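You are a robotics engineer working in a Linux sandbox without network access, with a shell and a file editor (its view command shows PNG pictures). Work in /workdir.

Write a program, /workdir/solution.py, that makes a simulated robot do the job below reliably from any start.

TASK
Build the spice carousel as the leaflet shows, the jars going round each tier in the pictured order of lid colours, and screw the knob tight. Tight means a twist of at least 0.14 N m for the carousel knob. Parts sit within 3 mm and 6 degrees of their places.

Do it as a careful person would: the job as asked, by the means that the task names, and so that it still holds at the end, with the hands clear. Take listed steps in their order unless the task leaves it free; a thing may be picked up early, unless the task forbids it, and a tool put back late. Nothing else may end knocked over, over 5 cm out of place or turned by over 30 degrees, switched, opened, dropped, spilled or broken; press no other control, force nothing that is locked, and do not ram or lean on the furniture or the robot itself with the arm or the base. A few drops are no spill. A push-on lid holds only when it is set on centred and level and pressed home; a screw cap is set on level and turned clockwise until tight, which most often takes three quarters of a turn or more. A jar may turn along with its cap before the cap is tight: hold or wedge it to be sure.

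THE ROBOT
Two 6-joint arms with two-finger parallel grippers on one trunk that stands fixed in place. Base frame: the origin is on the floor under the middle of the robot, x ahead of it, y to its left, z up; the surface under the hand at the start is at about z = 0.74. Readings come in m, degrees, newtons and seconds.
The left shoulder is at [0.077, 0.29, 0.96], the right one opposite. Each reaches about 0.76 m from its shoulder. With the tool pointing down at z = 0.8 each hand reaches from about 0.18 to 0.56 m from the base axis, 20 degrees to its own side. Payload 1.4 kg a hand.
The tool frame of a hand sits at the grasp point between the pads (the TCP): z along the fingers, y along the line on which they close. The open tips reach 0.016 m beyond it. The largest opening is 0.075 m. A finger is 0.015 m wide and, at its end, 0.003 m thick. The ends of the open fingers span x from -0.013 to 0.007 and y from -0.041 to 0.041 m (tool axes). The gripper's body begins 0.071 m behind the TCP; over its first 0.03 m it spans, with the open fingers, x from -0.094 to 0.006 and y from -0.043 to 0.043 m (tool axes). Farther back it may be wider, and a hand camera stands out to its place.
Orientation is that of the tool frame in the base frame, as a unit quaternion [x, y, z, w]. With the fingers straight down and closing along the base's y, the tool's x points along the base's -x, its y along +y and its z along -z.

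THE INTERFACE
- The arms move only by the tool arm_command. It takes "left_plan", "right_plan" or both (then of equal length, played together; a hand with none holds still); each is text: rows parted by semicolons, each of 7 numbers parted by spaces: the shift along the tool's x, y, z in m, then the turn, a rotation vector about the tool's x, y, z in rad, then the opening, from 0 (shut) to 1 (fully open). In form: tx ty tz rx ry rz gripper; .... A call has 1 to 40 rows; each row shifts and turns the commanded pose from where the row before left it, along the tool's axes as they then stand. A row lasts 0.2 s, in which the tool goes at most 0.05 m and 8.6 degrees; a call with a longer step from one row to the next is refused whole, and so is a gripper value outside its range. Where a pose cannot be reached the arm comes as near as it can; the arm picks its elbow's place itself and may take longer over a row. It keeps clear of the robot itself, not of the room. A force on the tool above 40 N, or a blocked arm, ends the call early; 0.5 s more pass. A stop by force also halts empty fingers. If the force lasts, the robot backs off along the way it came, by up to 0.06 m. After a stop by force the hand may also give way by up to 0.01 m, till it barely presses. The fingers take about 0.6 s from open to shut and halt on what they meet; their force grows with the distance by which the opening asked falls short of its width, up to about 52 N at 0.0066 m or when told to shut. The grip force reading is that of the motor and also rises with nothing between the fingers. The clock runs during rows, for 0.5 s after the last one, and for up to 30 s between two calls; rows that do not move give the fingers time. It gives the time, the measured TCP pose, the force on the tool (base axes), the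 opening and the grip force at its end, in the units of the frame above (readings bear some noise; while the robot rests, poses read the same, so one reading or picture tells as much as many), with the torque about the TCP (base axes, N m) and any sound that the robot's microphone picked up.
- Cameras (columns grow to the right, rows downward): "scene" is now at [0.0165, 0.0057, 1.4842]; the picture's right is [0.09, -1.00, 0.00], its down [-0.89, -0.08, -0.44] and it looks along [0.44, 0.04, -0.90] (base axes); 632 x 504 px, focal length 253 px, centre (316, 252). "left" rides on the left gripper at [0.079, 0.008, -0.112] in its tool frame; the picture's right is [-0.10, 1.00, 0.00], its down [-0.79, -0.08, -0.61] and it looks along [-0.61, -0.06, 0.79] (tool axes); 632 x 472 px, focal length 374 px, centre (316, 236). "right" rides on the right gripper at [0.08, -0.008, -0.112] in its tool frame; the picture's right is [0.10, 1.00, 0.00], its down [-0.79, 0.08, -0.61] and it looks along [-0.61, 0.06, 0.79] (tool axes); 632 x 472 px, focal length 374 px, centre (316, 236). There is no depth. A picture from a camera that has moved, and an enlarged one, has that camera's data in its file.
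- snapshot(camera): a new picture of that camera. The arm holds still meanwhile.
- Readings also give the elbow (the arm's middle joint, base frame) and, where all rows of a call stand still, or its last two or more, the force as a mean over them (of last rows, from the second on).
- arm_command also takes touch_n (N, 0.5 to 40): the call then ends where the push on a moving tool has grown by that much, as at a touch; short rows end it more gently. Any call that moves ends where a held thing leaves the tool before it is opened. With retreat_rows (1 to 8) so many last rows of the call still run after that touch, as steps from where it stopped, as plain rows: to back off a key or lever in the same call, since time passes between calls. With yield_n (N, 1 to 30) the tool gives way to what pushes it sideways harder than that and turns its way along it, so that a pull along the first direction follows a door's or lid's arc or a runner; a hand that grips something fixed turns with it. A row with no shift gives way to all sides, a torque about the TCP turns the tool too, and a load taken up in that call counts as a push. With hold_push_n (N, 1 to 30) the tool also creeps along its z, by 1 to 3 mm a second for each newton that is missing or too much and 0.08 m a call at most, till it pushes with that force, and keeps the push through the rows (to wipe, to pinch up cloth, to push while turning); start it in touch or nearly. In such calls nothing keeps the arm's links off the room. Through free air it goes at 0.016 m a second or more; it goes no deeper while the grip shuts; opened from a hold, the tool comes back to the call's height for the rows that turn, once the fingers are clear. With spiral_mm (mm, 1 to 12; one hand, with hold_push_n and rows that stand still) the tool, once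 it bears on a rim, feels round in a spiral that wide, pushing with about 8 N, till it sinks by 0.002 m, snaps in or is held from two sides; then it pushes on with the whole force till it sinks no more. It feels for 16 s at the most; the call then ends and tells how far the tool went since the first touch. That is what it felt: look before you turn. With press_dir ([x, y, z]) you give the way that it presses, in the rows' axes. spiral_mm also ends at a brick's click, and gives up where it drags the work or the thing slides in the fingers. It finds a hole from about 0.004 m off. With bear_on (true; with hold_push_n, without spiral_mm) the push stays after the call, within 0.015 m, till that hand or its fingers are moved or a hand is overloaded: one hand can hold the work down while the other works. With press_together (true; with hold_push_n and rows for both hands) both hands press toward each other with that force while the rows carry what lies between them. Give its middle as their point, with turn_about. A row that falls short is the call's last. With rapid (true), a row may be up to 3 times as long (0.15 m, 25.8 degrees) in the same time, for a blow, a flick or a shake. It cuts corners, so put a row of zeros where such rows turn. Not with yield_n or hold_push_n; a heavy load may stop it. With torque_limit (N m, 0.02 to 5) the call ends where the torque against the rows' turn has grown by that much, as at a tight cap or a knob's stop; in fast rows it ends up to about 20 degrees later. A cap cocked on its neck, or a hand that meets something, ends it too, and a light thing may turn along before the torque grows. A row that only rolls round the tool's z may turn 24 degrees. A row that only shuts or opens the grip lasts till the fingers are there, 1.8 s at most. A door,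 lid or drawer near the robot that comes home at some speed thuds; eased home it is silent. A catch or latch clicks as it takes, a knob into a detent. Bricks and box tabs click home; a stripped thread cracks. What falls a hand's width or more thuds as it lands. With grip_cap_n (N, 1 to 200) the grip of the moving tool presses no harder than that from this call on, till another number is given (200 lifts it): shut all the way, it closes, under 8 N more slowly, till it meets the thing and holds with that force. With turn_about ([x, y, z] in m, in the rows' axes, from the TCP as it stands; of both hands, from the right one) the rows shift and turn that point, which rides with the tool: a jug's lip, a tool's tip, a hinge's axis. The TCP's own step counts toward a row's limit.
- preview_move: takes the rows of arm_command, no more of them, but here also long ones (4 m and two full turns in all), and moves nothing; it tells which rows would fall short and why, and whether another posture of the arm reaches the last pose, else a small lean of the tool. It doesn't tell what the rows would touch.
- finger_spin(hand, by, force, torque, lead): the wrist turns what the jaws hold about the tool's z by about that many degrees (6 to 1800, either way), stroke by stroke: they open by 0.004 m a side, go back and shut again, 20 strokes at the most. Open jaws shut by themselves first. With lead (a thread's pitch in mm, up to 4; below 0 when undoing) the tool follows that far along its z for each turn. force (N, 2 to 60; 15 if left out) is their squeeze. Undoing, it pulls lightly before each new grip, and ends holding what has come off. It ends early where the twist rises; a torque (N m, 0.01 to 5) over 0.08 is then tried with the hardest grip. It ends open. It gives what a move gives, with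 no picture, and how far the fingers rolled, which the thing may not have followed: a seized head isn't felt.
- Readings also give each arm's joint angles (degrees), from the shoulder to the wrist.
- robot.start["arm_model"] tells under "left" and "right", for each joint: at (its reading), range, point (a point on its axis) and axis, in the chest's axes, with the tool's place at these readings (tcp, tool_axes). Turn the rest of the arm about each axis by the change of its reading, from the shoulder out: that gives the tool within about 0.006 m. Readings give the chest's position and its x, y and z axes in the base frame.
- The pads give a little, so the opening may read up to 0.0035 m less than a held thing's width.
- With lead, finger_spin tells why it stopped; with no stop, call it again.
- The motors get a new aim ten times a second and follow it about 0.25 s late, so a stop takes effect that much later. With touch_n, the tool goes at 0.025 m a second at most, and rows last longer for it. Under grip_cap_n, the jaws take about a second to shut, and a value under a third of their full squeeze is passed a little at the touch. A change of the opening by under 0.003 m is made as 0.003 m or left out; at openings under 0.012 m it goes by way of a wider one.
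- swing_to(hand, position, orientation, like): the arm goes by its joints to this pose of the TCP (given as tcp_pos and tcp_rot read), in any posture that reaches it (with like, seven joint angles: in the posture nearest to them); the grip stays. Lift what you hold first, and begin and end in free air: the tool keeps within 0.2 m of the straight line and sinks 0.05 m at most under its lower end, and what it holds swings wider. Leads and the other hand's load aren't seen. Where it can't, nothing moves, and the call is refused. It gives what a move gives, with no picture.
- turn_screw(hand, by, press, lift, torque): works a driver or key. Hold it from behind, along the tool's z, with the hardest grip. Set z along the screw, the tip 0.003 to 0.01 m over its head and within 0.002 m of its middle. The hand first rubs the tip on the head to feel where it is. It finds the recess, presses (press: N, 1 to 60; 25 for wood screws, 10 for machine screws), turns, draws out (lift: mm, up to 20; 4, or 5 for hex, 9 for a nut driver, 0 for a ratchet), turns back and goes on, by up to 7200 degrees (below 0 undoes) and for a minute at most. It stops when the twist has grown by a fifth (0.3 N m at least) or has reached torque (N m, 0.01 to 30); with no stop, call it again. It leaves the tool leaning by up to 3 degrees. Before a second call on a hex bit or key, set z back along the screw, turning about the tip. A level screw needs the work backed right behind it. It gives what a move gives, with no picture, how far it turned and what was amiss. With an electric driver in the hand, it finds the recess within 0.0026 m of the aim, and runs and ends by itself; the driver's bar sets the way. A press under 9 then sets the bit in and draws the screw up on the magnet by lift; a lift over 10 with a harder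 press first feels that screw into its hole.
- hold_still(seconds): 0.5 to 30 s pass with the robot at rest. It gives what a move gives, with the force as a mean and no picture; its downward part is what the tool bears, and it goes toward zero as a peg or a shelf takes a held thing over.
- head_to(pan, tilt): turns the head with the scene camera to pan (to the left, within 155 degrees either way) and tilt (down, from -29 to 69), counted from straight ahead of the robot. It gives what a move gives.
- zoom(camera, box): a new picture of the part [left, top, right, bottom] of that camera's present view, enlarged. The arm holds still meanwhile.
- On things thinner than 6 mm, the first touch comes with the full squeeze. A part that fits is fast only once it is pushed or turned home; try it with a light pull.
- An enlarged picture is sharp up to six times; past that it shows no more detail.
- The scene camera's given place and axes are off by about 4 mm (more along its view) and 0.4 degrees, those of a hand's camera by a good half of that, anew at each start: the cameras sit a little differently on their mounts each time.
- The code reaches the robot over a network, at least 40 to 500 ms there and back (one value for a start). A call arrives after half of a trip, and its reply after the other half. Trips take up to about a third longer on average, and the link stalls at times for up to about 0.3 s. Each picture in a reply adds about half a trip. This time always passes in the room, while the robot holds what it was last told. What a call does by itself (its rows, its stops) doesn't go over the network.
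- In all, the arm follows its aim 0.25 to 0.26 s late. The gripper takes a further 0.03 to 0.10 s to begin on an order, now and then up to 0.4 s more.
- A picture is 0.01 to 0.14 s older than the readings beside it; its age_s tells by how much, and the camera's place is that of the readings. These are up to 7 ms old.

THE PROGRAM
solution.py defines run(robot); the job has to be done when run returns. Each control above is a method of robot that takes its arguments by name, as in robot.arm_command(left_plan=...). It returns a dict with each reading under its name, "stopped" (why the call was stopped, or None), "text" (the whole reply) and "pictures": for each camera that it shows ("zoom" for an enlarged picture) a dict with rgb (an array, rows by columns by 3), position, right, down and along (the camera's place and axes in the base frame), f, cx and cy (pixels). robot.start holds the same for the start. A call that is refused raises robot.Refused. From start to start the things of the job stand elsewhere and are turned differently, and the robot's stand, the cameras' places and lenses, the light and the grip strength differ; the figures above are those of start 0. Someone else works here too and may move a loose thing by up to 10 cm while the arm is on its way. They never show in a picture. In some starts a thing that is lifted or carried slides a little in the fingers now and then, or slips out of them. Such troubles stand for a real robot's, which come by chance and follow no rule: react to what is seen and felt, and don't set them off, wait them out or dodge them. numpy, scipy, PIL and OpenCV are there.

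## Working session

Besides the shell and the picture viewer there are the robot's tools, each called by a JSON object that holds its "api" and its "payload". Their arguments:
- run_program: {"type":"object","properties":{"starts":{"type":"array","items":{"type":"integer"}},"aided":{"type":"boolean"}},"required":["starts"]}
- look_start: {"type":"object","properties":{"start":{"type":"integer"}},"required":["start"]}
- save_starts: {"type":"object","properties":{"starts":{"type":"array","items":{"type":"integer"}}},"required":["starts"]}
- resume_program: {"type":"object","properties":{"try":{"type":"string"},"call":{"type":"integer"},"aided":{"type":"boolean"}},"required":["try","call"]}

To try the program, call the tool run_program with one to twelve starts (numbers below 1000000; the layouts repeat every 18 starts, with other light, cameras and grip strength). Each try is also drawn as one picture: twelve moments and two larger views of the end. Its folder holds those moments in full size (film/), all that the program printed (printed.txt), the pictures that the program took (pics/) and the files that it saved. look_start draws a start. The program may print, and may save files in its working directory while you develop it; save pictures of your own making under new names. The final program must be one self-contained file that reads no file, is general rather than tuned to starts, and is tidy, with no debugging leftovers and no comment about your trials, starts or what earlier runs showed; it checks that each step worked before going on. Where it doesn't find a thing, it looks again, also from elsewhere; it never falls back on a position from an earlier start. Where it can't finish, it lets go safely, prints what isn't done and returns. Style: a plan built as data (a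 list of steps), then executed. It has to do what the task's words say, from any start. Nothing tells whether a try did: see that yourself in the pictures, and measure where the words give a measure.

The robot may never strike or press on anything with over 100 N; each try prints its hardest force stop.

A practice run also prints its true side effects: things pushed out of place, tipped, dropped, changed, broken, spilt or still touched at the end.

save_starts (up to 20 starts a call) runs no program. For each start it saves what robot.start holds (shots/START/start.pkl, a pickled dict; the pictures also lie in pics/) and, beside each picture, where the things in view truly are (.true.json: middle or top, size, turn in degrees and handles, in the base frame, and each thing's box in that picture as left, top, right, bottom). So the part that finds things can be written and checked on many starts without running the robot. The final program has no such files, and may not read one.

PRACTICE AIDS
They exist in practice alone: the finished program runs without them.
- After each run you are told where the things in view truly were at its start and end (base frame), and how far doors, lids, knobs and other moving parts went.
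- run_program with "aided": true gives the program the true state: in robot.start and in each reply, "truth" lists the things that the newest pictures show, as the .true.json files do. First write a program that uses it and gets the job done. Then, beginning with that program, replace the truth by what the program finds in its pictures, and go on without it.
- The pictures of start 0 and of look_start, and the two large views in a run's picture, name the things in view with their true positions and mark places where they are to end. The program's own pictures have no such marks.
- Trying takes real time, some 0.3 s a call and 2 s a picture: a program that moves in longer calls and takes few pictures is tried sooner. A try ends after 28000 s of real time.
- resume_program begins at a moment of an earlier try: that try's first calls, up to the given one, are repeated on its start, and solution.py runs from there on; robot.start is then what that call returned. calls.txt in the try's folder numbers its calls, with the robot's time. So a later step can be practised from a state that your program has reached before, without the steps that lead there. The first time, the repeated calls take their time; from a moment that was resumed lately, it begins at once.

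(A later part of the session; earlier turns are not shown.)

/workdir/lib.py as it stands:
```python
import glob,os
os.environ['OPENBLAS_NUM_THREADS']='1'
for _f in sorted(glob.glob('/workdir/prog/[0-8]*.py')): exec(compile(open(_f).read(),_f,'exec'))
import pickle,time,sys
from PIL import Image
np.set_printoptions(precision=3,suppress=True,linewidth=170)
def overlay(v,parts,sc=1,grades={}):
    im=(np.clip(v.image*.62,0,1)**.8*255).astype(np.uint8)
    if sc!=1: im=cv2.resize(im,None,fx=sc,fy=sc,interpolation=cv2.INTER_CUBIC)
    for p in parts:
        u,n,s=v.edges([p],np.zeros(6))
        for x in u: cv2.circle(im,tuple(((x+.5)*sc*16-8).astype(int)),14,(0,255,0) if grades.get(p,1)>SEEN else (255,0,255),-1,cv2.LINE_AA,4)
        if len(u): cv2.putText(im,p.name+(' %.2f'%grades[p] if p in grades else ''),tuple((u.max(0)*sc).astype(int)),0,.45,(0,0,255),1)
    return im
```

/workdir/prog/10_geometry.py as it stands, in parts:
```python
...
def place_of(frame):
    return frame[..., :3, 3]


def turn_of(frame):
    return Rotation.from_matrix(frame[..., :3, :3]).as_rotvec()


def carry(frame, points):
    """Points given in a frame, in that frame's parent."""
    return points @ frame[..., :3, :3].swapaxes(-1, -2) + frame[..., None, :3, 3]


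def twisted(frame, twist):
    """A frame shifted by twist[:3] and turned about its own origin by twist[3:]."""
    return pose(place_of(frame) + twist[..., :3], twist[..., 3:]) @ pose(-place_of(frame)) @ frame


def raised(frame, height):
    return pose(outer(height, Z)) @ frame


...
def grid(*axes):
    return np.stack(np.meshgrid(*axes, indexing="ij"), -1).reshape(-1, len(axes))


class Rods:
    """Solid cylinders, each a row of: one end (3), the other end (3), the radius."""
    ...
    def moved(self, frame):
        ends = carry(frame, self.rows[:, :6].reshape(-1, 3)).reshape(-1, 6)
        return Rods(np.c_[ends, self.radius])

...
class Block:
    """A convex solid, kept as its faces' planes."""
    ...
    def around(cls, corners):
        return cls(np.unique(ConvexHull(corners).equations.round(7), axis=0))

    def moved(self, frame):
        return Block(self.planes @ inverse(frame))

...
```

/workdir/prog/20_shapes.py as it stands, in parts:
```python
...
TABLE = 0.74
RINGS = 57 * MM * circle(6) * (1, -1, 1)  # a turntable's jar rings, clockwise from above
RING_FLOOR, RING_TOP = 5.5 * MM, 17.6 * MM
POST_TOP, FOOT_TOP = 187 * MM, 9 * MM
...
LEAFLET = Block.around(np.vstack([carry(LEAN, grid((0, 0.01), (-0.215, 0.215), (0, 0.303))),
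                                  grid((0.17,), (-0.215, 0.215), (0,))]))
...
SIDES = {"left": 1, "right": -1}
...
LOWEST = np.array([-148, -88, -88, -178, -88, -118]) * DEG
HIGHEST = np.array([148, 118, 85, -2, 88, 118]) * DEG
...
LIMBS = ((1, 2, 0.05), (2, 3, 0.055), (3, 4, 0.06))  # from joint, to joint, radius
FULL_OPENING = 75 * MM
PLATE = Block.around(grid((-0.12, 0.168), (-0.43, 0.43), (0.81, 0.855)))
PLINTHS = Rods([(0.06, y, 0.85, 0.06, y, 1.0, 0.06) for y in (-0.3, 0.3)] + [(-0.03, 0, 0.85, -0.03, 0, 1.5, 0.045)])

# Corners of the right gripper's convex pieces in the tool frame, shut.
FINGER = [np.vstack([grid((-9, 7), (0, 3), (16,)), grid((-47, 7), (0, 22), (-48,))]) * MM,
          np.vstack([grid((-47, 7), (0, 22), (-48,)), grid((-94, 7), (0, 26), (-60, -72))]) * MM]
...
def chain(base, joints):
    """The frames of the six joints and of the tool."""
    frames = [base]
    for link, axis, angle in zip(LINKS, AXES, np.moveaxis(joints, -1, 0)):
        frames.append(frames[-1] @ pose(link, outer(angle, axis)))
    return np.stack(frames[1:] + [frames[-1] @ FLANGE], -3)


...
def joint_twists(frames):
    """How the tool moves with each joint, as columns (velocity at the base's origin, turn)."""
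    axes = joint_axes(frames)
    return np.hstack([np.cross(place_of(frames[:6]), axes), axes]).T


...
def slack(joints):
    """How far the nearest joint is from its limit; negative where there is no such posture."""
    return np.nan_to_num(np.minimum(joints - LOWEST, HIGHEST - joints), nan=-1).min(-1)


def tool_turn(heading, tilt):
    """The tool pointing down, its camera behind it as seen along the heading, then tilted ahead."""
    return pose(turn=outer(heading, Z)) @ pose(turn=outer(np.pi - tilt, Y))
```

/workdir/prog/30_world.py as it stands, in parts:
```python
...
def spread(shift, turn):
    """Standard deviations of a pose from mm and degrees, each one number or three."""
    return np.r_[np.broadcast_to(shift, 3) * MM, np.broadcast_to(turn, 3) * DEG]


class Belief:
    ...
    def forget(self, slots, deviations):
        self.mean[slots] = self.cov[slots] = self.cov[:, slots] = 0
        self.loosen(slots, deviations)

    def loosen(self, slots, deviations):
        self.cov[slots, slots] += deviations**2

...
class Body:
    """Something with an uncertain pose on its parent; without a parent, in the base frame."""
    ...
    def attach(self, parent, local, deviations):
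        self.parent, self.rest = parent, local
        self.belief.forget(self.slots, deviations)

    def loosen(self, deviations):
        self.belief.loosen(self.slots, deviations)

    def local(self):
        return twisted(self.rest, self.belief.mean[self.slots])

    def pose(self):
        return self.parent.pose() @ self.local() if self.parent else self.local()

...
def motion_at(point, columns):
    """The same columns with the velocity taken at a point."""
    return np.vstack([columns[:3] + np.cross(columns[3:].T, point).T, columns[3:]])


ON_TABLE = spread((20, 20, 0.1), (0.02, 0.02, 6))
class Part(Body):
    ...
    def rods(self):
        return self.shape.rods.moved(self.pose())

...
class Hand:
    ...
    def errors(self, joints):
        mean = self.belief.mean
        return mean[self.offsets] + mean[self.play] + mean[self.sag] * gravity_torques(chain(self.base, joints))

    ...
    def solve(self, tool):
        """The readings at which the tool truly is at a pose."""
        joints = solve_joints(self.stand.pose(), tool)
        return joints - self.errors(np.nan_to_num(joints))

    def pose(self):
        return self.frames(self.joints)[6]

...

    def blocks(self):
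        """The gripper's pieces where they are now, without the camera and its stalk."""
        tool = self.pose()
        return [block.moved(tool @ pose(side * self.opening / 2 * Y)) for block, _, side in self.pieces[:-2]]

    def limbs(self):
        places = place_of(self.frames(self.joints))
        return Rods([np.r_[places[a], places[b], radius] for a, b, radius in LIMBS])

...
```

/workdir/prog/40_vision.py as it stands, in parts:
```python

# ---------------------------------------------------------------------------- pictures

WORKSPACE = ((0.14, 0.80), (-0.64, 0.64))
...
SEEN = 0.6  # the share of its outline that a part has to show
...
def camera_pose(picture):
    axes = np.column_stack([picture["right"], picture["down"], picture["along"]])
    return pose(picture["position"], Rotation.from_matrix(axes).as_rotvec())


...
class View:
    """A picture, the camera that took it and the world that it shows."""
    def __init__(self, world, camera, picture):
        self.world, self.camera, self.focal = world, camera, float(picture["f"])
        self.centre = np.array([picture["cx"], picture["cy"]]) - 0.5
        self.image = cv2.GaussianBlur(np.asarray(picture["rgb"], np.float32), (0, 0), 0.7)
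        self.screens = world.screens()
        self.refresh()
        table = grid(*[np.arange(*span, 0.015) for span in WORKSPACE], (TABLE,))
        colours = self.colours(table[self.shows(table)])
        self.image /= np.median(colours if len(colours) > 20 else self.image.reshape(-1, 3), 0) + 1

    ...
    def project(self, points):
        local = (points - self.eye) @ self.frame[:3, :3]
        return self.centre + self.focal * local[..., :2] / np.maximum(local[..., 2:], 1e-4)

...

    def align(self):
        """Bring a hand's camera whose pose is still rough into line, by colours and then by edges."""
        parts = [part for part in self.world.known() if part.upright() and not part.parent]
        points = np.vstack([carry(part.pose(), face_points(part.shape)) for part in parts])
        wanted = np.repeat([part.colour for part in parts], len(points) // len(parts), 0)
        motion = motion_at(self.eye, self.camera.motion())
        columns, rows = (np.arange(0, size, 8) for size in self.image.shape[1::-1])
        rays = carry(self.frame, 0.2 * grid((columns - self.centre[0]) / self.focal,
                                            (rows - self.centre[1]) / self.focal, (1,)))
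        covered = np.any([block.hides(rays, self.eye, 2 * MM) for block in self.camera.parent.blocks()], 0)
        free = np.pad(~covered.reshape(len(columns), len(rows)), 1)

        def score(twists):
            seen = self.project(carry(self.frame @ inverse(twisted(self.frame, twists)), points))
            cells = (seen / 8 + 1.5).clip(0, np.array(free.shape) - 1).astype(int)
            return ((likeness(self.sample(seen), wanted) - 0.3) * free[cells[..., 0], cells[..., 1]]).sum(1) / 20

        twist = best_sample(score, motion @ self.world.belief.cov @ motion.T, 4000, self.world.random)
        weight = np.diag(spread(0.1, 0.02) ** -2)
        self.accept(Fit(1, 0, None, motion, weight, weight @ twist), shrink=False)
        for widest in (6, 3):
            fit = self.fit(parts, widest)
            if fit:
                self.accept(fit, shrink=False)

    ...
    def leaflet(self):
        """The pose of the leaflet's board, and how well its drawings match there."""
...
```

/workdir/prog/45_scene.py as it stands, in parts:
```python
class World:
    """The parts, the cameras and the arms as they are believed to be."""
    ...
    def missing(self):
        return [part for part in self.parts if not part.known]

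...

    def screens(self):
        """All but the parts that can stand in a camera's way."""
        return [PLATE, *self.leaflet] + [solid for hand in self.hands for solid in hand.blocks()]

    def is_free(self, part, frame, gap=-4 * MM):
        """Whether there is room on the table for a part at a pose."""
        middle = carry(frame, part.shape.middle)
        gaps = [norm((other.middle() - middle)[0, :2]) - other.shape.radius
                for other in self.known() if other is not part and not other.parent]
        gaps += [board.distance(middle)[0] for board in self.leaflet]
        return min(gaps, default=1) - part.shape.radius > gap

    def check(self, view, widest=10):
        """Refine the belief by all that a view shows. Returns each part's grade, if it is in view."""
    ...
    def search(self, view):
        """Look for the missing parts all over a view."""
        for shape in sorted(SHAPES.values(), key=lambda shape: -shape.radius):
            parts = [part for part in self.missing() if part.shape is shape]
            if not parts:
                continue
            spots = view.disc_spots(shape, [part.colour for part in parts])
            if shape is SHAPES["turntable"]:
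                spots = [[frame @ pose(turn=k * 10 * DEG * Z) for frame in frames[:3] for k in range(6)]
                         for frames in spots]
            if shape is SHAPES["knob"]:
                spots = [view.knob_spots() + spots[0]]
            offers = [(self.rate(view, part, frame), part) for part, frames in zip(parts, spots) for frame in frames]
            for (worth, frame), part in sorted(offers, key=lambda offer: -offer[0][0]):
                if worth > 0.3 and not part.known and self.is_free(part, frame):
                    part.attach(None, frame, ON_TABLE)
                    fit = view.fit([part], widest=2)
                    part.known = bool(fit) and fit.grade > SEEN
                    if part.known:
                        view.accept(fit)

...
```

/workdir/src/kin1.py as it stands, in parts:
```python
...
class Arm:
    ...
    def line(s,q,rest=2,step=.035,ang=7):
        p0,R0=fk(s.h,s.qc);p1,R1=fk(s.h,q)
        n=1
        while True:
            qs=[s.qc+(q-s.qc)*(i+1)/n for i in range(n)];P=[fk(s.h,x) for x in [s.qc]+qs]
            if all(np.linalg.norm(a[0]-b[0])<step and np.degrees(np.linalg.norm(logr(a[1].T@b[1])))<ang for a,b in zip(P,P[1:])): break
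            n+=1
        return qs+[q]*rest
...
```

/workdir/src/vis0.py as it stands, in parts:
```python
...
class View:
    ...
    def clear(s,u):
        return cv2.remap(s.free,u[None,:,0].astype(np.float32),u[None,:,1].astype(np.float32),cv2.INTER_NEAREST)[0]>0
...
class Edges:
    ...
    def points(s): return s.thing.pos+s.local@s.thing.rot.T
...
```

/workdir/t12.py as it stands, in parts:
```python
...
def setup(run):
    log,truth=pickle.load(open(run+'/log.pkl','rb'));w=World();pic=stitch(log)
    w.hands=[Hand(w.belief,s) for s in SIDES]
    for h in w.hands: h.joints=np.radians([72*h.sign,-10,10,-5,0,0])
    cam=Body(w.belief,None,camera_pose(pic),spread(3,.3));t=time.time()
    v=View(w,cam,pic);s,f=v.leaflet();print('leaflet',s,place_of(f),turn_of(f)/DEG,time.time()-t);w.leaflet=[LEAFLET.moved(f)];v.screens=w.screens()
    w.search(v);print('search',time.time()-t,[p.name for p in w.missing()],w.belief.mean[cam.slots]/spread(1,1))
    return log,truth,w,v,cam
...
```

```bash
cd /workdir && python3 - <<'E'
s=open('prog/20_shapes.py').read()
s=s.replace("PLATE = Block.around(grid((-0.12, 0.168), (-0.43, 0.43), (0.81, 0.855)))","PLATE = Block.around(grid((-0.12, 0.164), (-0.43, 0.43), (0.79, 0.862)))")
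s=s.replace('''FULL_OPENING = 75 * MM
''','''FULL_OPENING = 75 * MM
ROOM = 0.64  # how far the arms may go to either side
''')
s=s.replace('''# Corners of the right gripper's convex pieces in the tool frame, shut.''','''# Corners of the right gripper's convex pieces in the tool frame, shut.
PAD = 8 * MM * Z  # the point between the pads that goes on a part's axis''')
open('prog/20_shapes.py','w').write(s)
s=open('prog/30_world.py').read()
a=s.index('    def blocks(self)');b=s.index('    def limbs')
s=s[:a]+'''    def blocks(self):
        """The gripper's pieces where they are now; the last two are the camera and its stalk."""
        tool = self.pose()
        return [block.moved(tool @ pose(side * self.opening / 2 * Y)) for block, _, side in self.pieces]

'''+s[b:]
open('prog/30_world.py','w').write(s)
s=open('prog/45_scene.py').read()
a=s.index('    def screens');b=s.index('    def is_free')
s=s[:a]+'''    def screens(self, camera):
        """All but the parts that can stand in a camera's way."""
        solids = [PLATE, *self.leaflet]
        for hand in self.hands:
            solids += hand.blocks()[:-2] if camera.parent is hand else hand.blocks() + [hand.limbs()]
        return solids

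'''+s[b:]
open('prog/45_scene.py','w').write(s)
s=open('prog/40_vision.py').read()
s=s.replace('world.screens()','world.screens(camera)').replace("for block in self.camera.parent.blocks()], 0)","for block in self.camera.parent.blocks()[:-2]], 0)")
s=s.replace('''    def align(self):''','''    def doubt(self):
        """By how many pixels the camera's own uncertainty may shift the picture."""
        motion = motion_at(self.eye + 0.25 * self.frame[:3, 2], self.camera.motion() - self.world.foot.motion())[:3]
        return np.sqrt(np.trace(motion @ self.world.belief.cov @ motion.T)) * self.focal / 0.25

    def align(self):''')
open('prog/40_vision.py','w').write(s)
s=open('t12.py').read().replace('w.screens()','w.screens(cam)');open('t12.py','w').write(s)
E
cd prog && cat > 50_planning.py <<'E'

# ---------------------------------------------------------------------------- planning

class Trouble(Exception):
    """A step did not go as it should."""


LIMIT_SLACK = 4 * DEG
TILTS = np.arange(-25, 41, 5) * DEG
HEADINGS = np.arange(0, 360, 10) * DEG
LIFTS = np.array([0, 30, 60, 90]) * MM

# One way for a hand to be at a part: the tool's pose and how high it can rise from there.
Stance = namedtuple("Stance", "cost tool lift")


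def upright_grip(shape, tilt):
    """The pose in the tool's frame of a standing part, gripped from above at a tilt."""
    tool = tool_turn(0, tilt)
    height = shape.tips + (carry(tool, PAD[None]) - carry(tool, FINGER[0]))[:, 2].max()
    return inverse(pose(height * Z) @ tool @ pose(-PAD))


def standing_tools(held, place, headings=HEADINGS):
    """The tool's poses that stand a held part upright at a place, for some headings of the tool."""
    down = tool_turn(0, 0)
    axis = (down @ held)[:3, 2]
    side = np.cross(axis, Z)
    tools = pose(turn=outer(headings, Z)) @ pose(turn=side / (norm(side) + 1e-12) * np.arccos(axis[2].clip(-1, 1))) @ down
    return pose(place - place_of(tools @ held)) @ tools


def heading_of(tool):
    return np.arctan2(-tool[0, 1], tool[1, 1])


class Room:
    """What one arm has to keep clear of, and the search for poses and paths that do."""

    def __init__(self, world, hand, opening, load=None, but=()):
        self.world, self.hand = world, hand
        self.skin = hand.skin(opening)
        self.fingertips = self.skin[:, 2] > -40 * MM
        if load:
            self.skin = np.vstack([self.skin, carry(load.local(), load.shape.skin)])
        other = next(other for other in world.hands if other is not hand)
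        places = place_of(other.frames(other.joints))
        gripper = np.r_[places[4], places[6], 0.11]
        self.rods = np.vstack([world.rods(but=[load, *but]).rows, PLINTHS.rows, other.limbs().rows, gripper])
        self.blocks = [PLATE, *world.leaflet]

    def distance(self, points):
        """From each point to the nearest thing but the table, up to 0.1 m."""
        ends, reach = self.rods[:, :6].reshape(-1, 2, 3), self.rods[:, 6:] + 0.1
        near = ((ends.min(1) - reach < points.max(0)) & (ends.max(1) + reach > points.min(0))).all(1)
        gaps = [solid.distance(points) for solid in [Rods(self.rods[near]), *self.blocks]]
        return np.min(gaps + [np.minimum(ROOM - abs(points[:, 1]), 0.1)], 0)

    def clearance(self, joints, at_table=False):
        """The room around the arm in each posture; at the table the fingertips may come close to it."""
        gaps = []
        for frames in self.hand.frames(joints):
            skin, places = carry(frames[6], self.skin), place_of(frames)
            limbs = np.linspace(places[2], places[3], 5), np.linspace(places[3], places[4], 3)
            lowest = skin[~self.fingertips if at_table else slice(None), 2].min()
            gaps.append(min(self.distance(skin).min(), self.distance(np.vstack(limbs)).min() - 0.06, lowest - TABLE))
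        return np.array(gaps)

    def stance(self, tools, lifts=LIFTS, needed=2):
        """The best of some tool poses, each reached straight down through the first lifts at least."""
        joints = self.hand.solve(raised(tools[:, None], lifts))
        slacks = slack(joints)
        counts = np.cumprod(slacks > LIMIT_SLACK, 1).sum(1)
        tightest = np.where(np.arange(len(lifts)) < counts[:, None], slacks, np.pi).min(1)
        costs = np.exp(-tightest / (6 * DEG)) + 0.15 * (len(lifts) - counts) + 0.05 * np.nan_to_num(joints[:, 0, 5]) ** 2
        best = Stance(np.inf, None, 0)
        for i in np.argsort(costs):
            if counts[i] >= needed and costs[i] < best.cost:
                gap = np.inf
                for posture in joints[i, :counts[i]]:
                    gap = min(gap, self.clearance(posture[None], at_table=True)[0])
                    cost = costs[i] + 4 * np.exp(-gap / (5 * MM)) if gap > 2 * MM else np.inf
                    if cost >= best.cost:
                        break
                else:
                    best = Stance(cost, tools[i], lifts[counts[i] - 1])
        return best

    def path(self, goal):
        """Postures from here to a goal: the straight way in the joints, bulged as little as will do."""
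        shares = (1 - np.cos(np.linspace(0, np.pi, 41))) / 2
        straight = self.hand.joints + outer(shares, goal - self.hand.joints)
        ends = self.clearance(straight[[0, -1]])
        bulges = self.world.random.normal((0, -12, -6, 0, 0, 0), (10, 14, 16, 10, 5, 5), (150, 6)) * DEG
        bulges[:, 3] -= bulges[:, 1] + bulges[:, 2]
        bulges = np.vstack([np.zeros(6), bulges[np.argsort(norm(bulges, axis=1))]])
        for margin in (25 * MM, 12 * MM):
            for bulge in bulges:
                path = straight + outer(np.sqrt(np.sin(np.pi * shares).clip(0)), bulge)
                path[1:-1] = path[1:-1].clip(LOWEST + LIMIT_SLACK, HIGHEST - LIMIT_SLACK)
                places = place_of(self.hand.frames(path)[:, 6])
                wanted = np.min([end + 0.2 * norm(places - places[i], axis=1) for i, end in zip((0, -1), ends)], 0)
                wanted = np.minimum(wanted - 3 * MM, margin)
                if all((self.clearance(path[k::5]) > wanted[k::5]).all() for k in (2, 0, 4, 1, 3)):
                    return path
        raise Trouble("there is no clear way for the arm")

E
cat > 60_arm.py <<'E'

# ---------------------------------------------------------------------------- moving an arm

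def posture_read(hand, reply):
    """The joints from a reply, their coarse angles refined by the tool's pose."""
    swing, shoulder, _, elbow, pitch, bend, roll = reply[f"{hand.side}_joint angles"]
    sign = hand.sign
    joints = np.array([-sign * swing, shoulder, elbow - 90, pitch - 90, sign * (bend - 90), sign * roll]) * DEG
    tool = pose(reply[f"{hand.side}_tcp_pos"], Rotation.from_quat(reply[f"{hand.side}_tcp_rot"]).as_rotvec())
    frames = chain(hand.base, joints)
    miss = np.r_[place_of(tool) - place_of(frames[6]), turn_of(tool @ inverse(frames[6]))]
    weight = 0.04 * DEG / spread(0.1, 0.05)
    slopes = motion_at(place_of(tool), joint_twists(frames)) * weight[:, None]
    return joints + np.linalg.solve(slopes.T @ slopes + np.eye(6), slopes.T @ (miss * weight))


class Arm(Hand):
    """Moves an arm whose joints stick until the aim leads them by their friction band."""

    BAND = np.array([0.4, 1.1, 1.0, 0.8, 0.75, 0.75]) * DEG
    SHAKE = np.array([1, 1, -1, 1, 1, 1])  # with these signs a shake moves the fingertips least

    def __init__(self, robot, world, side):
        super().__init__(world.belief, side)
        self.robot, self.world, self.load = robot, world, None
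        self.band, self.droop, self.asked = self.BAND.copy(), np.zeros(6), FULL_OPENING
        self.read(robot.start)
        self.aim = self.joints
        mount = inverse(chain(self.base, self.joints)[6]) @ camera_pose(robot.start["pictures"][side])
        self.camera = Body(world.belief, self, mount, spread(2, 0.2))
        self.parked = np.array([72 * self.sign, -10, 10, -8, 0, 0]) * DEG

    def read(self, reply):
        self.joints, self.opening = posture_read(self, reply), reply[f"{self.side}_width"]
        self.belief.forget(self.play, self.PLAY)

    def anchor(self, joints):
        """Give the motors an absolute aim, close to where they are, for the rows to count from."""
        tool = chain(self.base, joints)[6]
        turn = Rotation.from_matrix(tool[:3, :3]).as_quat()
        self.read(self.robot.swing_to(hand=self.side, position=place_of(tool).tolist(), orientation=turn.tolist()))
        self.aim = joints

    def send(self, aims, **options):
        """Play one row for each aim, or more where a row would be too long."""
        longest = spread(48, 8.3)[2:4] * (2.9 if options.get("rapid") else 1)
        rows = []
        for aim in np.clip(aims, LOWEST + DEG / 2, HIGHEST - DEG / 2):
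            for count in range(2, 99):
                tools = chain(self.base, np.linspace(self.aim, aim, count))[:, 6]
                steps = inverse(tools[:-1]) @ tools[1:]
                steps = np.c_[place_of(steps), turn_of(steps)]
                if (norm(steps.reshape(-1, 2, 3), axis=2) < longest).all():
                    break
            rows += [" ".join(f"{x:.7f}" for x in (*step, self.asked / FULL_OPENING)) for step in steps]
            self.aim = aim
        for first in range(0, len(rows), 40):
            reply = self.robot.arm_command(**{f"{self.side}_plan": ";".join(rows[first:first + 40])}, **options)
            self.read(reply)
            if reply["stopped"]:
                self.anchor(self.joints)
                raise Trouble(f"the {self.side} arm was stopped: {reply['stopped']}")
        return reply

    def follow(self, path, pace, free=True):
        """Go through postures at a pace (m for each row), each joint led by its friction band."""
        places = place_of(chain(self.base, path)[:, 6])
        steps = np.maximum(norm(np.diff(places, axis=0), axis=1), 0.25 * abs(np.diff(path, axis=0)).max(1))
        way = np.r_[0, np.cumsum(steps + 1e-9)]
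        marks = way[-1] * (1 - np.cos(np.linspace(0, np.pi, 3 + int(way[-1] / pace)))) / 2
        postures = np.column_stack([np.interp(marks, way, angles) for angles in path.T])
        reached, lead, aims = path[0].copy(), np.zeros(6), []
        for posture, ahead in zip(postures[1:], np.vstack([postures[2:], postures[-1]])):
            moving = abs(ahead - reached) > 0.15 * DEG
            lead[moving], reached[moving] = np.sign(ahead - reached)[moving], posture[moving]
            aims.append(posture - self.droop + lead * self.band)
        self.send(aims + [aims[-1]] * 2 + [path[-1] - self.droop])
        if free:
            sure = lead * (path[-1] - postures[len(postures) // 2]) > 1.5 * DEG
            self.band = (self.band + 0.3 * sure * lead * (path[-1] - self.joints)).clip(0.3 * self.BAND, 2.5 * self.BAND)

    def travel(self, goal):
        """Go to a posture by a way that is clear."""
        self.follow(Room(self.world, self, max(self.opening, self.asked), self.load).path(goal), 0.03)

    def posture(self, tool):
        joints = self.solve(tool)
        if np.min(slack(joints)) < DEG:
            raise Trouble("a pose is out of reach")
        return joints

    def glide(self, tool, pace=0.012, free=True):
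        """Take the tool along a straight line."""
        here = self.pose()
        twist = np.r_[place_of(tool) - place_of(here), turn_of(tool @ inverse(here))]
        path = self.posture(twisted(here, outer(np.linspace(0, 1, 12)[1:], twist)))
        self.follow(np.vstack([self.joints, path]), pace, free)

    def settle(self, tool, rows=16, free=True):
        """Come to a pose close by, under a fading shake of the aim that undoes the friction."""
        goal = self.posture(tool)
        centres = goal + outer(np.linspace(1, -1, rows).clip(0), self.joints - goal) * (not free)
        shake = np.linspace(1.55, 0.7, rows) * np.resize([1, 1, -1, -1], rows)
        self.send([*(centres - self.droop + outer(shake, self.SHAKE * self.band)), goal - self.droop], rapid=True)
        if free:
            self.droop = (self.droop + 0.5 * (self.joints - goal)).clip(-self.BAND, self.BAND)

    def open(self, width):
        self.asked = min(width, FULL_OPENING)
        self.send([self.aim] * 3)

    def shut(self, force):
        self.asked = 0
        self.send([self.aim] * 5, grip_cap_n=force)

E
cat > 70_skills.py <<'E'

# ---------------------------------------------------------------------------- doing the job

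GRIP_FORCE = 30
SPARE = 8 * MM  # room beside a part for each finger as it comes
LOOSE = 4 * MM  # the same as it lets go
LOST = 0.45  # a part that shows less of its outline is not where it was
IN_HAND = spread((1.5, 0.5, 1.5), (1, 3, 1))
SLIP = spread((1.5, 0.1, 1.5), (0.3, 2, 0.3))

# Where the hand cameras look from (x, y to the own side, z, heading to the own side, tilt).
LOOKOUTS = [(0.36, 0.3, 1.03, 0, 15), (0.27, 0.12, 1.02, -140, 0), (0.27, 0.3, 0.98, -100, -15),
            (0.36, 0.08, 1.05, -20, 10), (0.3, 0.35, 1.02, 40, 0), (0.46, 0.3, 1.05, -10, 25)]

Choice = namedtuple("Choice", "cost arm grip take give")


class Job:
    def __init__(self, robot):
        self.robot, self.world = robot, World()
        self.arms = self.world.hands = [Arm(robot, self.world, side) for side in SIDES]
        self.scene = self.whole = None
        self.stack, self.first_ring = [], {}

    # ------------------------------------------------------------------------ looking

    def prepare(self):
        """Clear the view, find all parts and learn both arms' errors."""
        for arm in self.arms:
            arm.follow(np.array([arm.joints, np.r_[arm.joints[0], arm.parked[1:]], arm.parked]), 0.03)
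            arm.anchor(arm.parked)
        self.robot.head_to(pan=0, tilt=60)
        picture = self.robot.snapshot(camera="scene")["pictures"]["scene"]
        self.scene = Body(self.world.belief, None, camera_pose(picture), spread(3, 0.3))
        self.whole = View(self.world, self.scene, picture)
        score, frame = self.panorama().leaflet()
        if score < 0.6:
            raise Trouble("the leaflet was not found")
        self.world.leaflet = [LEAFLET.moved(frame)]
        self.survey()
        if not self.world.foot.known:
            raise Trouble("the foot was not found")
        for arm in self.arms:
            for lookout in LOOKOUTS[:2]:
                self.look_from(arm, lookout)
        self.find_all()

    def zoom(self, left, top, width, height):
        box = [float(x) for x in (left, top, left + width, top + height)]
        return self.robot.zoom(camera="scene", box=box)["pictures"]["zoom"]

    def panorama(self):
        """The whole workspace at four times the scene camera's scale."""
        height, width = np.array(self.whole.image.shape[:2]) // 4
        top = round(self.whole.project(grid(WORKSPACE[0], (0,), (TABLE,)))[:, 1].mean()) - height
        tiles = [[self.zoom(i * width, top + j * height, width, height) for i in range(4)] for j in range(2)]
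        rgb = np.vstack([np.hstack([tile["rgb"] for tile in row]) for row in tiles])
        return View(self.world, self.scene, {**tiles[0][0], "rgb": rgb})

    def close_up(self, points):
        """The scene camera's view of some points and what lies around them."""
        full = np.array(self.whole.image.shape[1::-1])
        pixels = self.whole.project(points)
        size = full * np.clip(((np.ptp(pixels, axis=0) + 20) / full).max(), 1 / 6, 1)
        corner = ((pixels.min(0) + pixels.max(0) - size) / 2).clip(0, full - size)
        return View(self.world, self.scene, self.zoom(*corner, *size))

    def take_in(self, view, widest=10):
        """Update the belief from a view, and seek there the loose parts that have gone from their places."""
        grades = self.world.check(view, widest)
        for part, grade in grades.items():
            if grade < LOST and not part.parent and part is not self.world.foot:
                part.known = False
        self.world.search(view)
        return grades

    def survey(self):
        return self.take_in(self.panorama())

    def look(self, arm):
        if arm.load:
            arm.load.loosen(SLIP)
        view = View(self.world, arm.camera, self.robot.snapshot(camera=arm.side)["pictures"][arm.side])
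        if view.doubt() < 8:
            return self.take_in(view)
        view.align()
        return self.take_in(view, widest=2)

    def look_from(self, arm, lookout):
        x, y, z, heading, tilt = lookout
        self.give_way(arm)
        tool = pose((x, y * arm.sign, z)) @ tool_turn(heading * arm.sign * DEG, tilt * DEG)
        arm.travel(arm.solve(tool).clip(LOWEST + LIMIT_SLACK, HIGHEST - LIMIT_SLACK))
        self.look(arm)

    def give_way(self, arm=None):
        """Park the arms, all but one."""
        for other in self.arms:
            if other is not arm and abs(other.joints - other.parked).max() > 5 * DEG:
                other.travel(other.parked)

    def find_all(self):
        """Seek the missing parts: from above, and then with each hand's camera."""
        if self.world.missing():
            self.give_way()
            self.survey()
        for arm in self.arms:
            for lookout in LOOKOUTS[1:]:
                if self.world.missing():
                    self.look_from(arm, lookout)
        if self.world.missing():
            raise Trouble("not found: " + ", ".join(part.name for part in self.world.missing()))

    def home_in(self, arm, target, point, tolerance, helped=False):
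        """Settle and look until a point of the tool's frame is where the target pose puts it."""
        for _ in range(5):
            arm.settle(target())
            self.look(arm)
            if helped:
                self.take_in(self.close_up(np.vstack([part.rods().skin() for part in (self.world.foot, arm.load)])))
            miss = carry(arm.pose(), point()) - carry(target(), point())
            if norm(miss * (1, 1, 0.5)) < tolerance:
                return
            tolerance *= 1.25
        raise Trouble("the hand does not come to its place")

    # ------------------------------------------------------------------------ choosing

    def choose(self, part, give):
        """The best arm, grip and stances to take a part and bring it to where give(arm, grip) says."""
        best = Choice(np.inf, *[None] * 4)
        for arm in self.arms:
            room = Room(self.world, arm, part.shape.grip + 2 * SPARE, but=[part])
            reach = norm((place_of(part.pose()) - place_of(arm.base))[:2])
            for tilt in sorted(TILTS, key=lambda tilt: abs(tilt - 12 * DEG)):
                grip = upright_grip(part.shape, tilt)
                cost = (tilt - 12 * DEG) ** 2 + reach**2
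                if cost < best.cost:
                    take = room.stance(standing_tools(grip, place_of(part.pose())))
                    if cost + take.cost < best.cost:
                        stance = give(arm, grip)
                        if cost + take.cost + stance.cost < best.cost:
                            best = Choice(cost + take.cost + stance.cost, arm, grip, take, stance)
        return best

    def seat(self):
        """The place on the post where the next part comes to rest."""
        return place_of(self.world.foot.pose()) + (FOOT_TOP + sum(part.shape.height for part in self.stack)) * Z

    def post_top(self):
        return place_of(self.world.foot.pose()) + POST_TOP * Z

    def on_post(self, part, arm, held):
        """The stance in which a hand lets go of a part on the post: as low as the post lets it come."""
        seat, top = self.seat(), self.post_top()
        skin = carry(inverse(held), arm.skin(part.shape.grip))
        over = skin[norm(skin[:, :2], axis=1) < 11 * MM, 2]
        drop = max(0, top[2] + 8 * MM - over.min(initial=1) - seat[2])
        room = Room(self.world, arm, part.shape.grip + 2 * LOOSE, but=[part, self.world.foot, *self.stack[-1:]])
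        lifts = np.linspace(0, top[2] + 25 * MM - seat[2] - drop, 4)
        stance = room.stance(standing_tools(held, seat + drop * Z), lifts, len(lifts))
        return stance._replace(cost=stance.cost + 2 * drop)

    def ring(self, lid):
        """The top turntable, and the place on it for a lid colour."""
        tier = [part for part in self.stack if part.name == "turntable"][-1]
        lids = [name for action, name in PLAN if action == "load"]
        lids = lids[:6] if lid in lids[:6] else lids[6:]
        if tier not in self.first_ring:
            jars = np.array([place_of(self.part(name).pose()) for name in lids])
            ways = [norm(jars - carry(tier.pose(), np.roll(RINGS, -k, 0)), axis=1).sum() for k in range(6)]
            self.first_ring[tier] = np.argmin(ways)
        return tier, RINGS[(self.first_ring[tier] + lids.index(lid)) % 6] + RING_FLOOR * Z

    def part(self, name):
        """The loose part of that name which is nearest to the foot."""
        loose = [part for part in self.world.parts if part.name == name and not isinstance(part.parent, Part)]
        return min(loose, key=lambda part: norm(place_of(part.pose()) - self.seat()))

    # ------------------------------------------------------------------------ handling

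    def take(self, part, choice):
        arm, heading = choice.arm, heading_of(choice.take.tool)

        def target():
            if not part.known or norm(place_of(part.pose()) - planned) > 8 * MM:
                raise Trouble(f"the {part.name} part has been moved")
            return standing_tools(choice.grip, place_of(part.pose()), heading)

        planned = place_of(part.pose())
        self.give_way(arm)
        arm.asked = part.shape.grip + 2 * SPARE
        arm.travel(arm.posture(raised(target(), choice.take.lift)))
        self.look(arm)
        arm.glide(raised(target(), 4 * MM))
        self.home_in(arm, target, lambda: PAD[None], 2 * MM)
        arm.shut(GRIP_FORCE)
        if not -5 * MM < arm.opening - part.shape.grip < 2 * MM:
            raise Trouble(f"the fingers did not close on the {part.name} part")
        held = inverse(arm.pose()) @ part.pose()
        on_axis = place_of(held) + held[:3, 2] * ((PAD - place_of(held)) @ held[:3, 2])
        part.attach(arm, pose(-on_axis[1] * Y) @ held, IN_HAND)
        arm.load = part
        arm.glide(raised(arm.pose(), choice.take.lift))
        self.check_load(arm)

    def check_load(self, arm):
        if self.look(arm).get(arm.load, 1) < LOST or arm.opening < arm.load.shape.grip - 6 * MM:
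            raise Trouble(f"the {arm.load.name} part is not in the hand as it should be")

    def let_go(self, arm, parent, place, deviations, lift):
        """Open, rise, and look whether the part now stands at a place on its new parent."""
        part, arm.load = arm.load, None
        axes = inverse(parent.pose()) @ part.pose()
        arm.open(part.shape.grip + 2 * LOOSE)
        part.attach(parent, pose(place, np.arctan2(axes[1, 0], axes[0, 0]) * Z), deviations)
        self.jolt()
        arm.glide(raised(arm.pose(), lift))
        grade = self.look(arm).get(part, 0)
        if grade < SEEN:
            grade = self.take_in(self.close_up(part.rods().skin())).get(part, 0)
        if grade < SEEN:
            raise Trouble(f"the {part.name} part is not seen in its place")

    def jolt(self):
        """A touch may have shifted the foot and turned the turntables."""
        self.world.foot.loosen(spread((1.5, 1.5, 0), 0))
        for part in self.stack:
            part.loosen(spread(0, (0, 0, 2)))

    def thread(self, name):
        """Slide a part down the post."""
        part = self.part(name)
        choice = self.choose(part, lambda arm, grip: self.on_post(part, arm, grip))
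        arm = choice.arm
        if not arm:
            raise Trouble(f"no grip brings the {name} to the post")
        self.take(part, choice)
        give = self.on_post(part, arm, part.local())
        if give.tool is None:
            raise Trouble(f"the {name} cannot be brought to the post in this grip")
        depth = place_of(give.tool @ part.local())[2] - self.post_top()[2]

        def over(height):
            return standing_tools(part.local(), self.post_top() + height * Z, heading_of(give.tool))

        arm.travel(arm.posture(over(25 * MM)))
        self.check_load(arm)
        arm.glide(over(7 * MM))
        self.home_in(arm, lambda: over(4 * MM), lambda: place_of(part.local())[None], 0.9 * MM, helped=True)
        arm.settle(over(-10 * MM), rows=24, free=False)
        if place_of(part.pose())[2] - self.post_top()[2] > -5 * MM:
            raise Trouble(f"the {name} did not go onto the post")
        arm.glide(over(depth), pace=0.006, free=False)
        place = (self.seat() - place_of(self.world.foot.pose()))
        self.stack.append(part)
        self.let_go(arm, self.world.foot, place, spread((0.4, 0.4, 0.5), (0.3, 0.3, 5)), 25 * MM - depth)

    def load(self, lid):
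        """Set a jar in its ring."""
        jar, (tier, spot) = self.part(lid), self.ring(lid)

        def ring():
            return carry(tier.pose(), spot[None])[0]

        def in_ring(arm, held):
            return Room(self.world, arm, jar.shape.grip + 2 * LOOSE, but=[jar]).stance(standing_tools(held, ring()))

        choice = self.choose(jar, in_ring)
        arm = choice.arm
        if not arm:
            raise Trouble(f"no grip brings the {lid} jar to its ring")
        self.take(jar, choice)
        give = in_ring(arm, jar.local())
        if give.tool is None:
            raise Trouble(f"the {lid} jar cannot be brought to its ring in this grip")

        def over(height):
            return standing_tools(jar.local(), ring() + height * Z, heading_of(give.tool))

        rim = RING_TOP - RING_FLOOR
        arm.travel(arm.posture(over(give.lift)))
        self.check_load(arm)
        arm.glide(over(rim + 8 * MM))
        self.home_in(arm, lambda: over(rim + 5 * MM), lambda: place_of(jar.local())[None], 1.3 * MM)
        arm.settle(over(-1 * MM), free=False)
        if place_of(jar.pose())[2] - ring()[2] > rim / 2:
            raise Trouble(f"the {lid} jar did not go into its ring")
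        self.let_go(arm, tier, spot, spread((1, 1, 0.3), 0.2), give.lift)

E
cat > 80_run.py <<'E'

def run(robot):
    job = Job(robot)
    job.prepare()
    for action, name in PLAN:
        job.find_all()
        getattr(job, action)(name)
E
cd .. && cat > t17.py <<'E'
exec(open('lib.py').read())
import json
class FakeRobot: pass
NAMES={'chili':'red','paprika':'orange','turmeric':'yellow','cumin':'brown','pepper':'black','garlic':'white','oregano':'green','mint':'teal','thyme':'blue','sumac':'purple','ginger':'pink','sage':'grey','carousel':'foot','jar':'turntable','brass':'collar','spacer':'spacer'}
def make(k):
    r=FakeRobot();r.start=pickle.load(open(f'shots/{k}/start.pkl','rb'));job=Job(r);w=job.world
    T={}
    for c in('scene','left','right'):
        for t in json.load(open(f'shots/{k}/pics/000_{c}.true.json'))['things']: T[t['name'],tuple(t['centre'])]=t
    for t in T.values():
        p=[p for p in w.missing() if p.name==NAMES[t['name'].split()[0]]][0];p.attach(None,pose(t['centre'][:2]+[TABLE],(t['yaw']+30)*DEG*Z),ON_TABLE);p.known=True
    f=place_of(w.foot.pose());w.leaflet=[LEAFLET.moved(pose(f+[.2,0,0]))]
    for a in job.arms: a.joints=a.parked
    return job
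def show(c,name,t,extra=''):
    if not c.arm: print('   %-9s NONE'%name,extra);return
    tilt=np.arcsin(-c.take.tool[2,0])/DEG
    if c.cost>float(os.environ.get('TH',0)): print('   %-9s %-5s cost %.2f (%.2f %.2f) tilt %3.0f head %4.0f %4.0f lift %.0f %.0f  %.1fs'%(name,c.arm.side,c.cost,c.take.cost,c.give.cost,tilt,heading_of(c.take.tool)/DEG,heading_of(c.give.tool)/DEG,c.take.lift/MM,c.give.lift/MM,time.time()-t),extra)
if __name__=='__main__':
  for k in map(int,sys.argv[1:]):
    job=make(k);w=job.world;print(k,place_of(w.foot.pose()))
    for p in w.missing():
        while not p.known:
            f=pose((w.random.uniform(.25,.55),w.random.uniform(-.3,.3),TABLE))
            if w.is_free(p,f,.025): p.attach(None,f,ON_TABLE);p.known=True
    for action,name in PLAN:
        p=job.part(name);t=time.time();was=place_of(p.pose())[:2]
        if action in('thread','screw'):
            c=job.choose(p,lambda a,g:job.on_post(p,a,g));show(c,name,t,(was,(place_of(c.give.tool@c.grip)-job.seat())[2].round(3)) if c.arm else was)
            p.attach(w.foot,pose(job.seat()-place_of(w.foot.pose())),ON_TABLE);job.stack.append(p)
        else:
            tier,spot=job.ring(name);R=carry(tier.pose(),spot[None])[0]
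            c=job.choose(p,lambda a,g:Room(w,a,p.shape.grip+2*LOOSE,but=[p]).stance(standing_tools(g,R)));show(c,name,t,(was,R))
            p.attach(tier,pose(spot),ON_TABLE)
E
python3 t17.py 7 9
```

```text
7 [0.48 0.03 0.74]
   collar    left  cost 0.59 (0.20 0.21) tilt  25 head   30  -30 lift 90 106  1.0s (array([0.404, 0.152]), np.float64(0.097))
   turntable right cost 0.47 (0.00 0.14) tilt  30 head  -10   40 lift 90 127  0.1s (array([ 0.526, -0.363]), np.float64(0.064))
   white     left  cost 0.63 (0.01 0.17) tilt  40 head  -30  -90 lift 90 90  0.8s (array([0.493, 0.165]), array([0.508, 0.079, 0.766]))
   black     left  cost 1.55 (0.01 1.29) tilt  20 head  -40  -20 lift 90 60  0.9s (array([ 0.328, -0.1  ]), array([0.537, 0.03 , 0.766]))
   brown     right cost 0.77 (0.00 0.16) tilt  40 head   30   90 lift 90 90  0.3s (array([ 0.607, -0.051]), array([ 0.508, -0.019,  0.766]))
   yellow    left  cost 0.70 (0.12 0.20) tilt  40 head   60   20 lift 90 90  1.4s (array([0.426, 0.217]), array([ 0.452, -0.019,  0.766]))
   orange    right cost 0.66 (0.02 0.24) tilt  40 head   40  -30 lift 90 90  1.0s (array([ 0.451, -0.189]), array([0.423, 0.03 , 0.766]))
   red       left  cost 1.21 (0.01 0.82) tilt  40 head  -20  -60 lift 90 90  1.2s (array([0.44, 0.28]), array([0.451, 0.079, 0.766]))
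   spacer    left  cost 0.26 (0.01 0.11) tilt  25 head  -20  -30 lift 90 133  0.2s (array([0.345, 0.272]), np.float64(0.018))
   turntable left  cost 0.29 (0.00 0.03) tilt  25 head   20  -30 lift 90 101  0.1s (array([0.499, 0.446]), np.float64(0.0))
   collar    left  cost 0.35 (0.02 0.01) tilt  25 head   -0  -30 lift 90 61  0.2s (array([0.563, 0.198]), np.float64(0.0))
   knob      left  cost 0.30 (0.02 0.04) tilt  25 head   20  -30 lift 90 49  0.3s (array([0.494, 0.248]), np.float64(0.0))
   grey      left  cost 0.74 (0.00 0.26) tilt  40 head   -0   10 lift 90 90  0.4s (array([0.549, 0.289]), array([ 0.452, -0.019,  0.856]))
   pink      left  cost 0.52 (0.04 0.14) tilt  25 head  -20  -30 lift 90 90  1.4s (array([ 0.408, -0.114]), array([0.423, 0.03 , 0.856]))
   purple    left  cost 0.53 (0.02 0.26) tilt  35 head  -50  -90 lift 90 90  1.1s (array([0.321, 0.152]), array([0.451, 0.079, 0.856]))
   blue      right cost 2.23 (0.00 1.79) tilt  35 head   20   50 lift 90 30  0.2s (array([ 0.564, -0.153]), array([0.508, 0.079, 0.856]))
   teal      left  cost 2.61 (0.16 1.82) tilt  40 head  -20   -0 lift 90 90  0.1s (array([0.69 , 0.249]), array([0.537, 0.03 , 0.856]))
   green     right cost 1.55 (0.07 1.32) tilt  30 head   60   70 lift 90 60  0.5s (array([ 0.291, -0.251]), array([ 0.508, -0.019,  0.856]))
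9 [ 0.377 -0.076  0.74 ]
   collar    right cost 0.38 (0.07 0.22) tilt  15 head  -20   40 lift 90 100  0.8s (array([ 0.323, -0.189]), np.float64(0.103))
   turntable right cost 0.30 (0.00 0.15) tilt  20 head  -20   40 lift 90 120  0.2s (array([ 0.383, -0.432]), np.float64(0.071))
   white     right cost 0.54 (0.02 0.26) tilt  15 head   20   20 lift 90 90  0.6s (array([ 0.518, -0.089]), array([ 0.434, -0.076,  0.766]))
   black     right cost 0.50 (0.01 0.40) tilt   0 head   10  -70 lift 90 90  1.2s (array([ 0.298, -0.276]), array([ 0.406, -0.125,  0.766]))
   brown     right cost 0.62 (0.04 0.11) tilt  40 head   50   30 lift 90 90  1.0s (array([ 0.532, -0.229]), array([ 0.349, -0.125,  0.766]))
   yellow    right cost 0.53 (0.10 0.21) tilt   5 head   80  140 lift 90 90  2.2s (array([0.346, 0.054]), array([ 0.32 , -0.076,  0.766]))
   orange    right cost 0.17 (0.01 0.10) tilt   5 head   30   80 lift 90 90  1.3s (array([ 0.249, -0.192]), array([ 0.348, -0.027,  0.766]))
   red       left  cost 1.04 (0.03 0.82) tilt  -5 head  -20   60 lift 90 90  2.3s (array([0.331, 0.127]), array([ 0.405, -0.027,  0.766]))
   spacer    left  cost 0.40 (0.00 0.10) tilt  25 head  -40  -60 lift 90 133  0.3s (array([0.488, 0.038]), np.float64(0.018))
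   turntable left  cost 0.18 (0.00 0.02) tilt  25 head   10  -50 lift 90 101  0.1s (array([0.379, 0.358]), np.float64(0.0))
   collar    right cost 1.39 (0.86 0.29) tilt  -5 head   -0  -70 lift 90 61  1.4s (array([0.184, 0.061]), np.float64(0.0))
   knob      left  cost 0.28 (0.00 0.03) tilt  25 head  -10  -50 lift 90 49  0.1s (array([0.494, 0.248]), np.float64(0.0))
   grey      left  cost 0.42 (0.00 0.15) tilt  30 head  -20  -90 lift 90 90  0.5s (array([0.432, 0.138]), array([ 0.405, -0.027,  0.856]))
   pink      right cost 0.78 (0.01 0.58) tilt  10 head   -0  -30 lift 90 30  0.8s (array([ 0.495, -0.298]), array([ 0.434, -0.076,  0.856]))
   purple    right cost 0.56 (0.01 0.23) tilt  30 head   80   80 lift 90 90  1.3s (array([0.261, 0.134]), array([ 0.406, -0.125,  0.856]))
   blue      right cost 0.33 (0.04 0.13) tilt  25 head   10   30 lift 90 90  1.1s (array([ 0.385, -0.234]), array([ 0.349, -0.125,  0.856]))
   teal      right cost 1.02 (0.35 0.56) tilt   5 head  -10  150 lift 90 60  2.5s (array([ 0.204, -0.014]), array([ 0.32 , -0.076,  0.856]))
   green     right cost 1.18 (0.01 1.11) tilt   5 head  -20  120 lift 90 60  1.3s (array([ 0.229, -0.422]), array([ 0.348, -0.027,  0.856]))
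```

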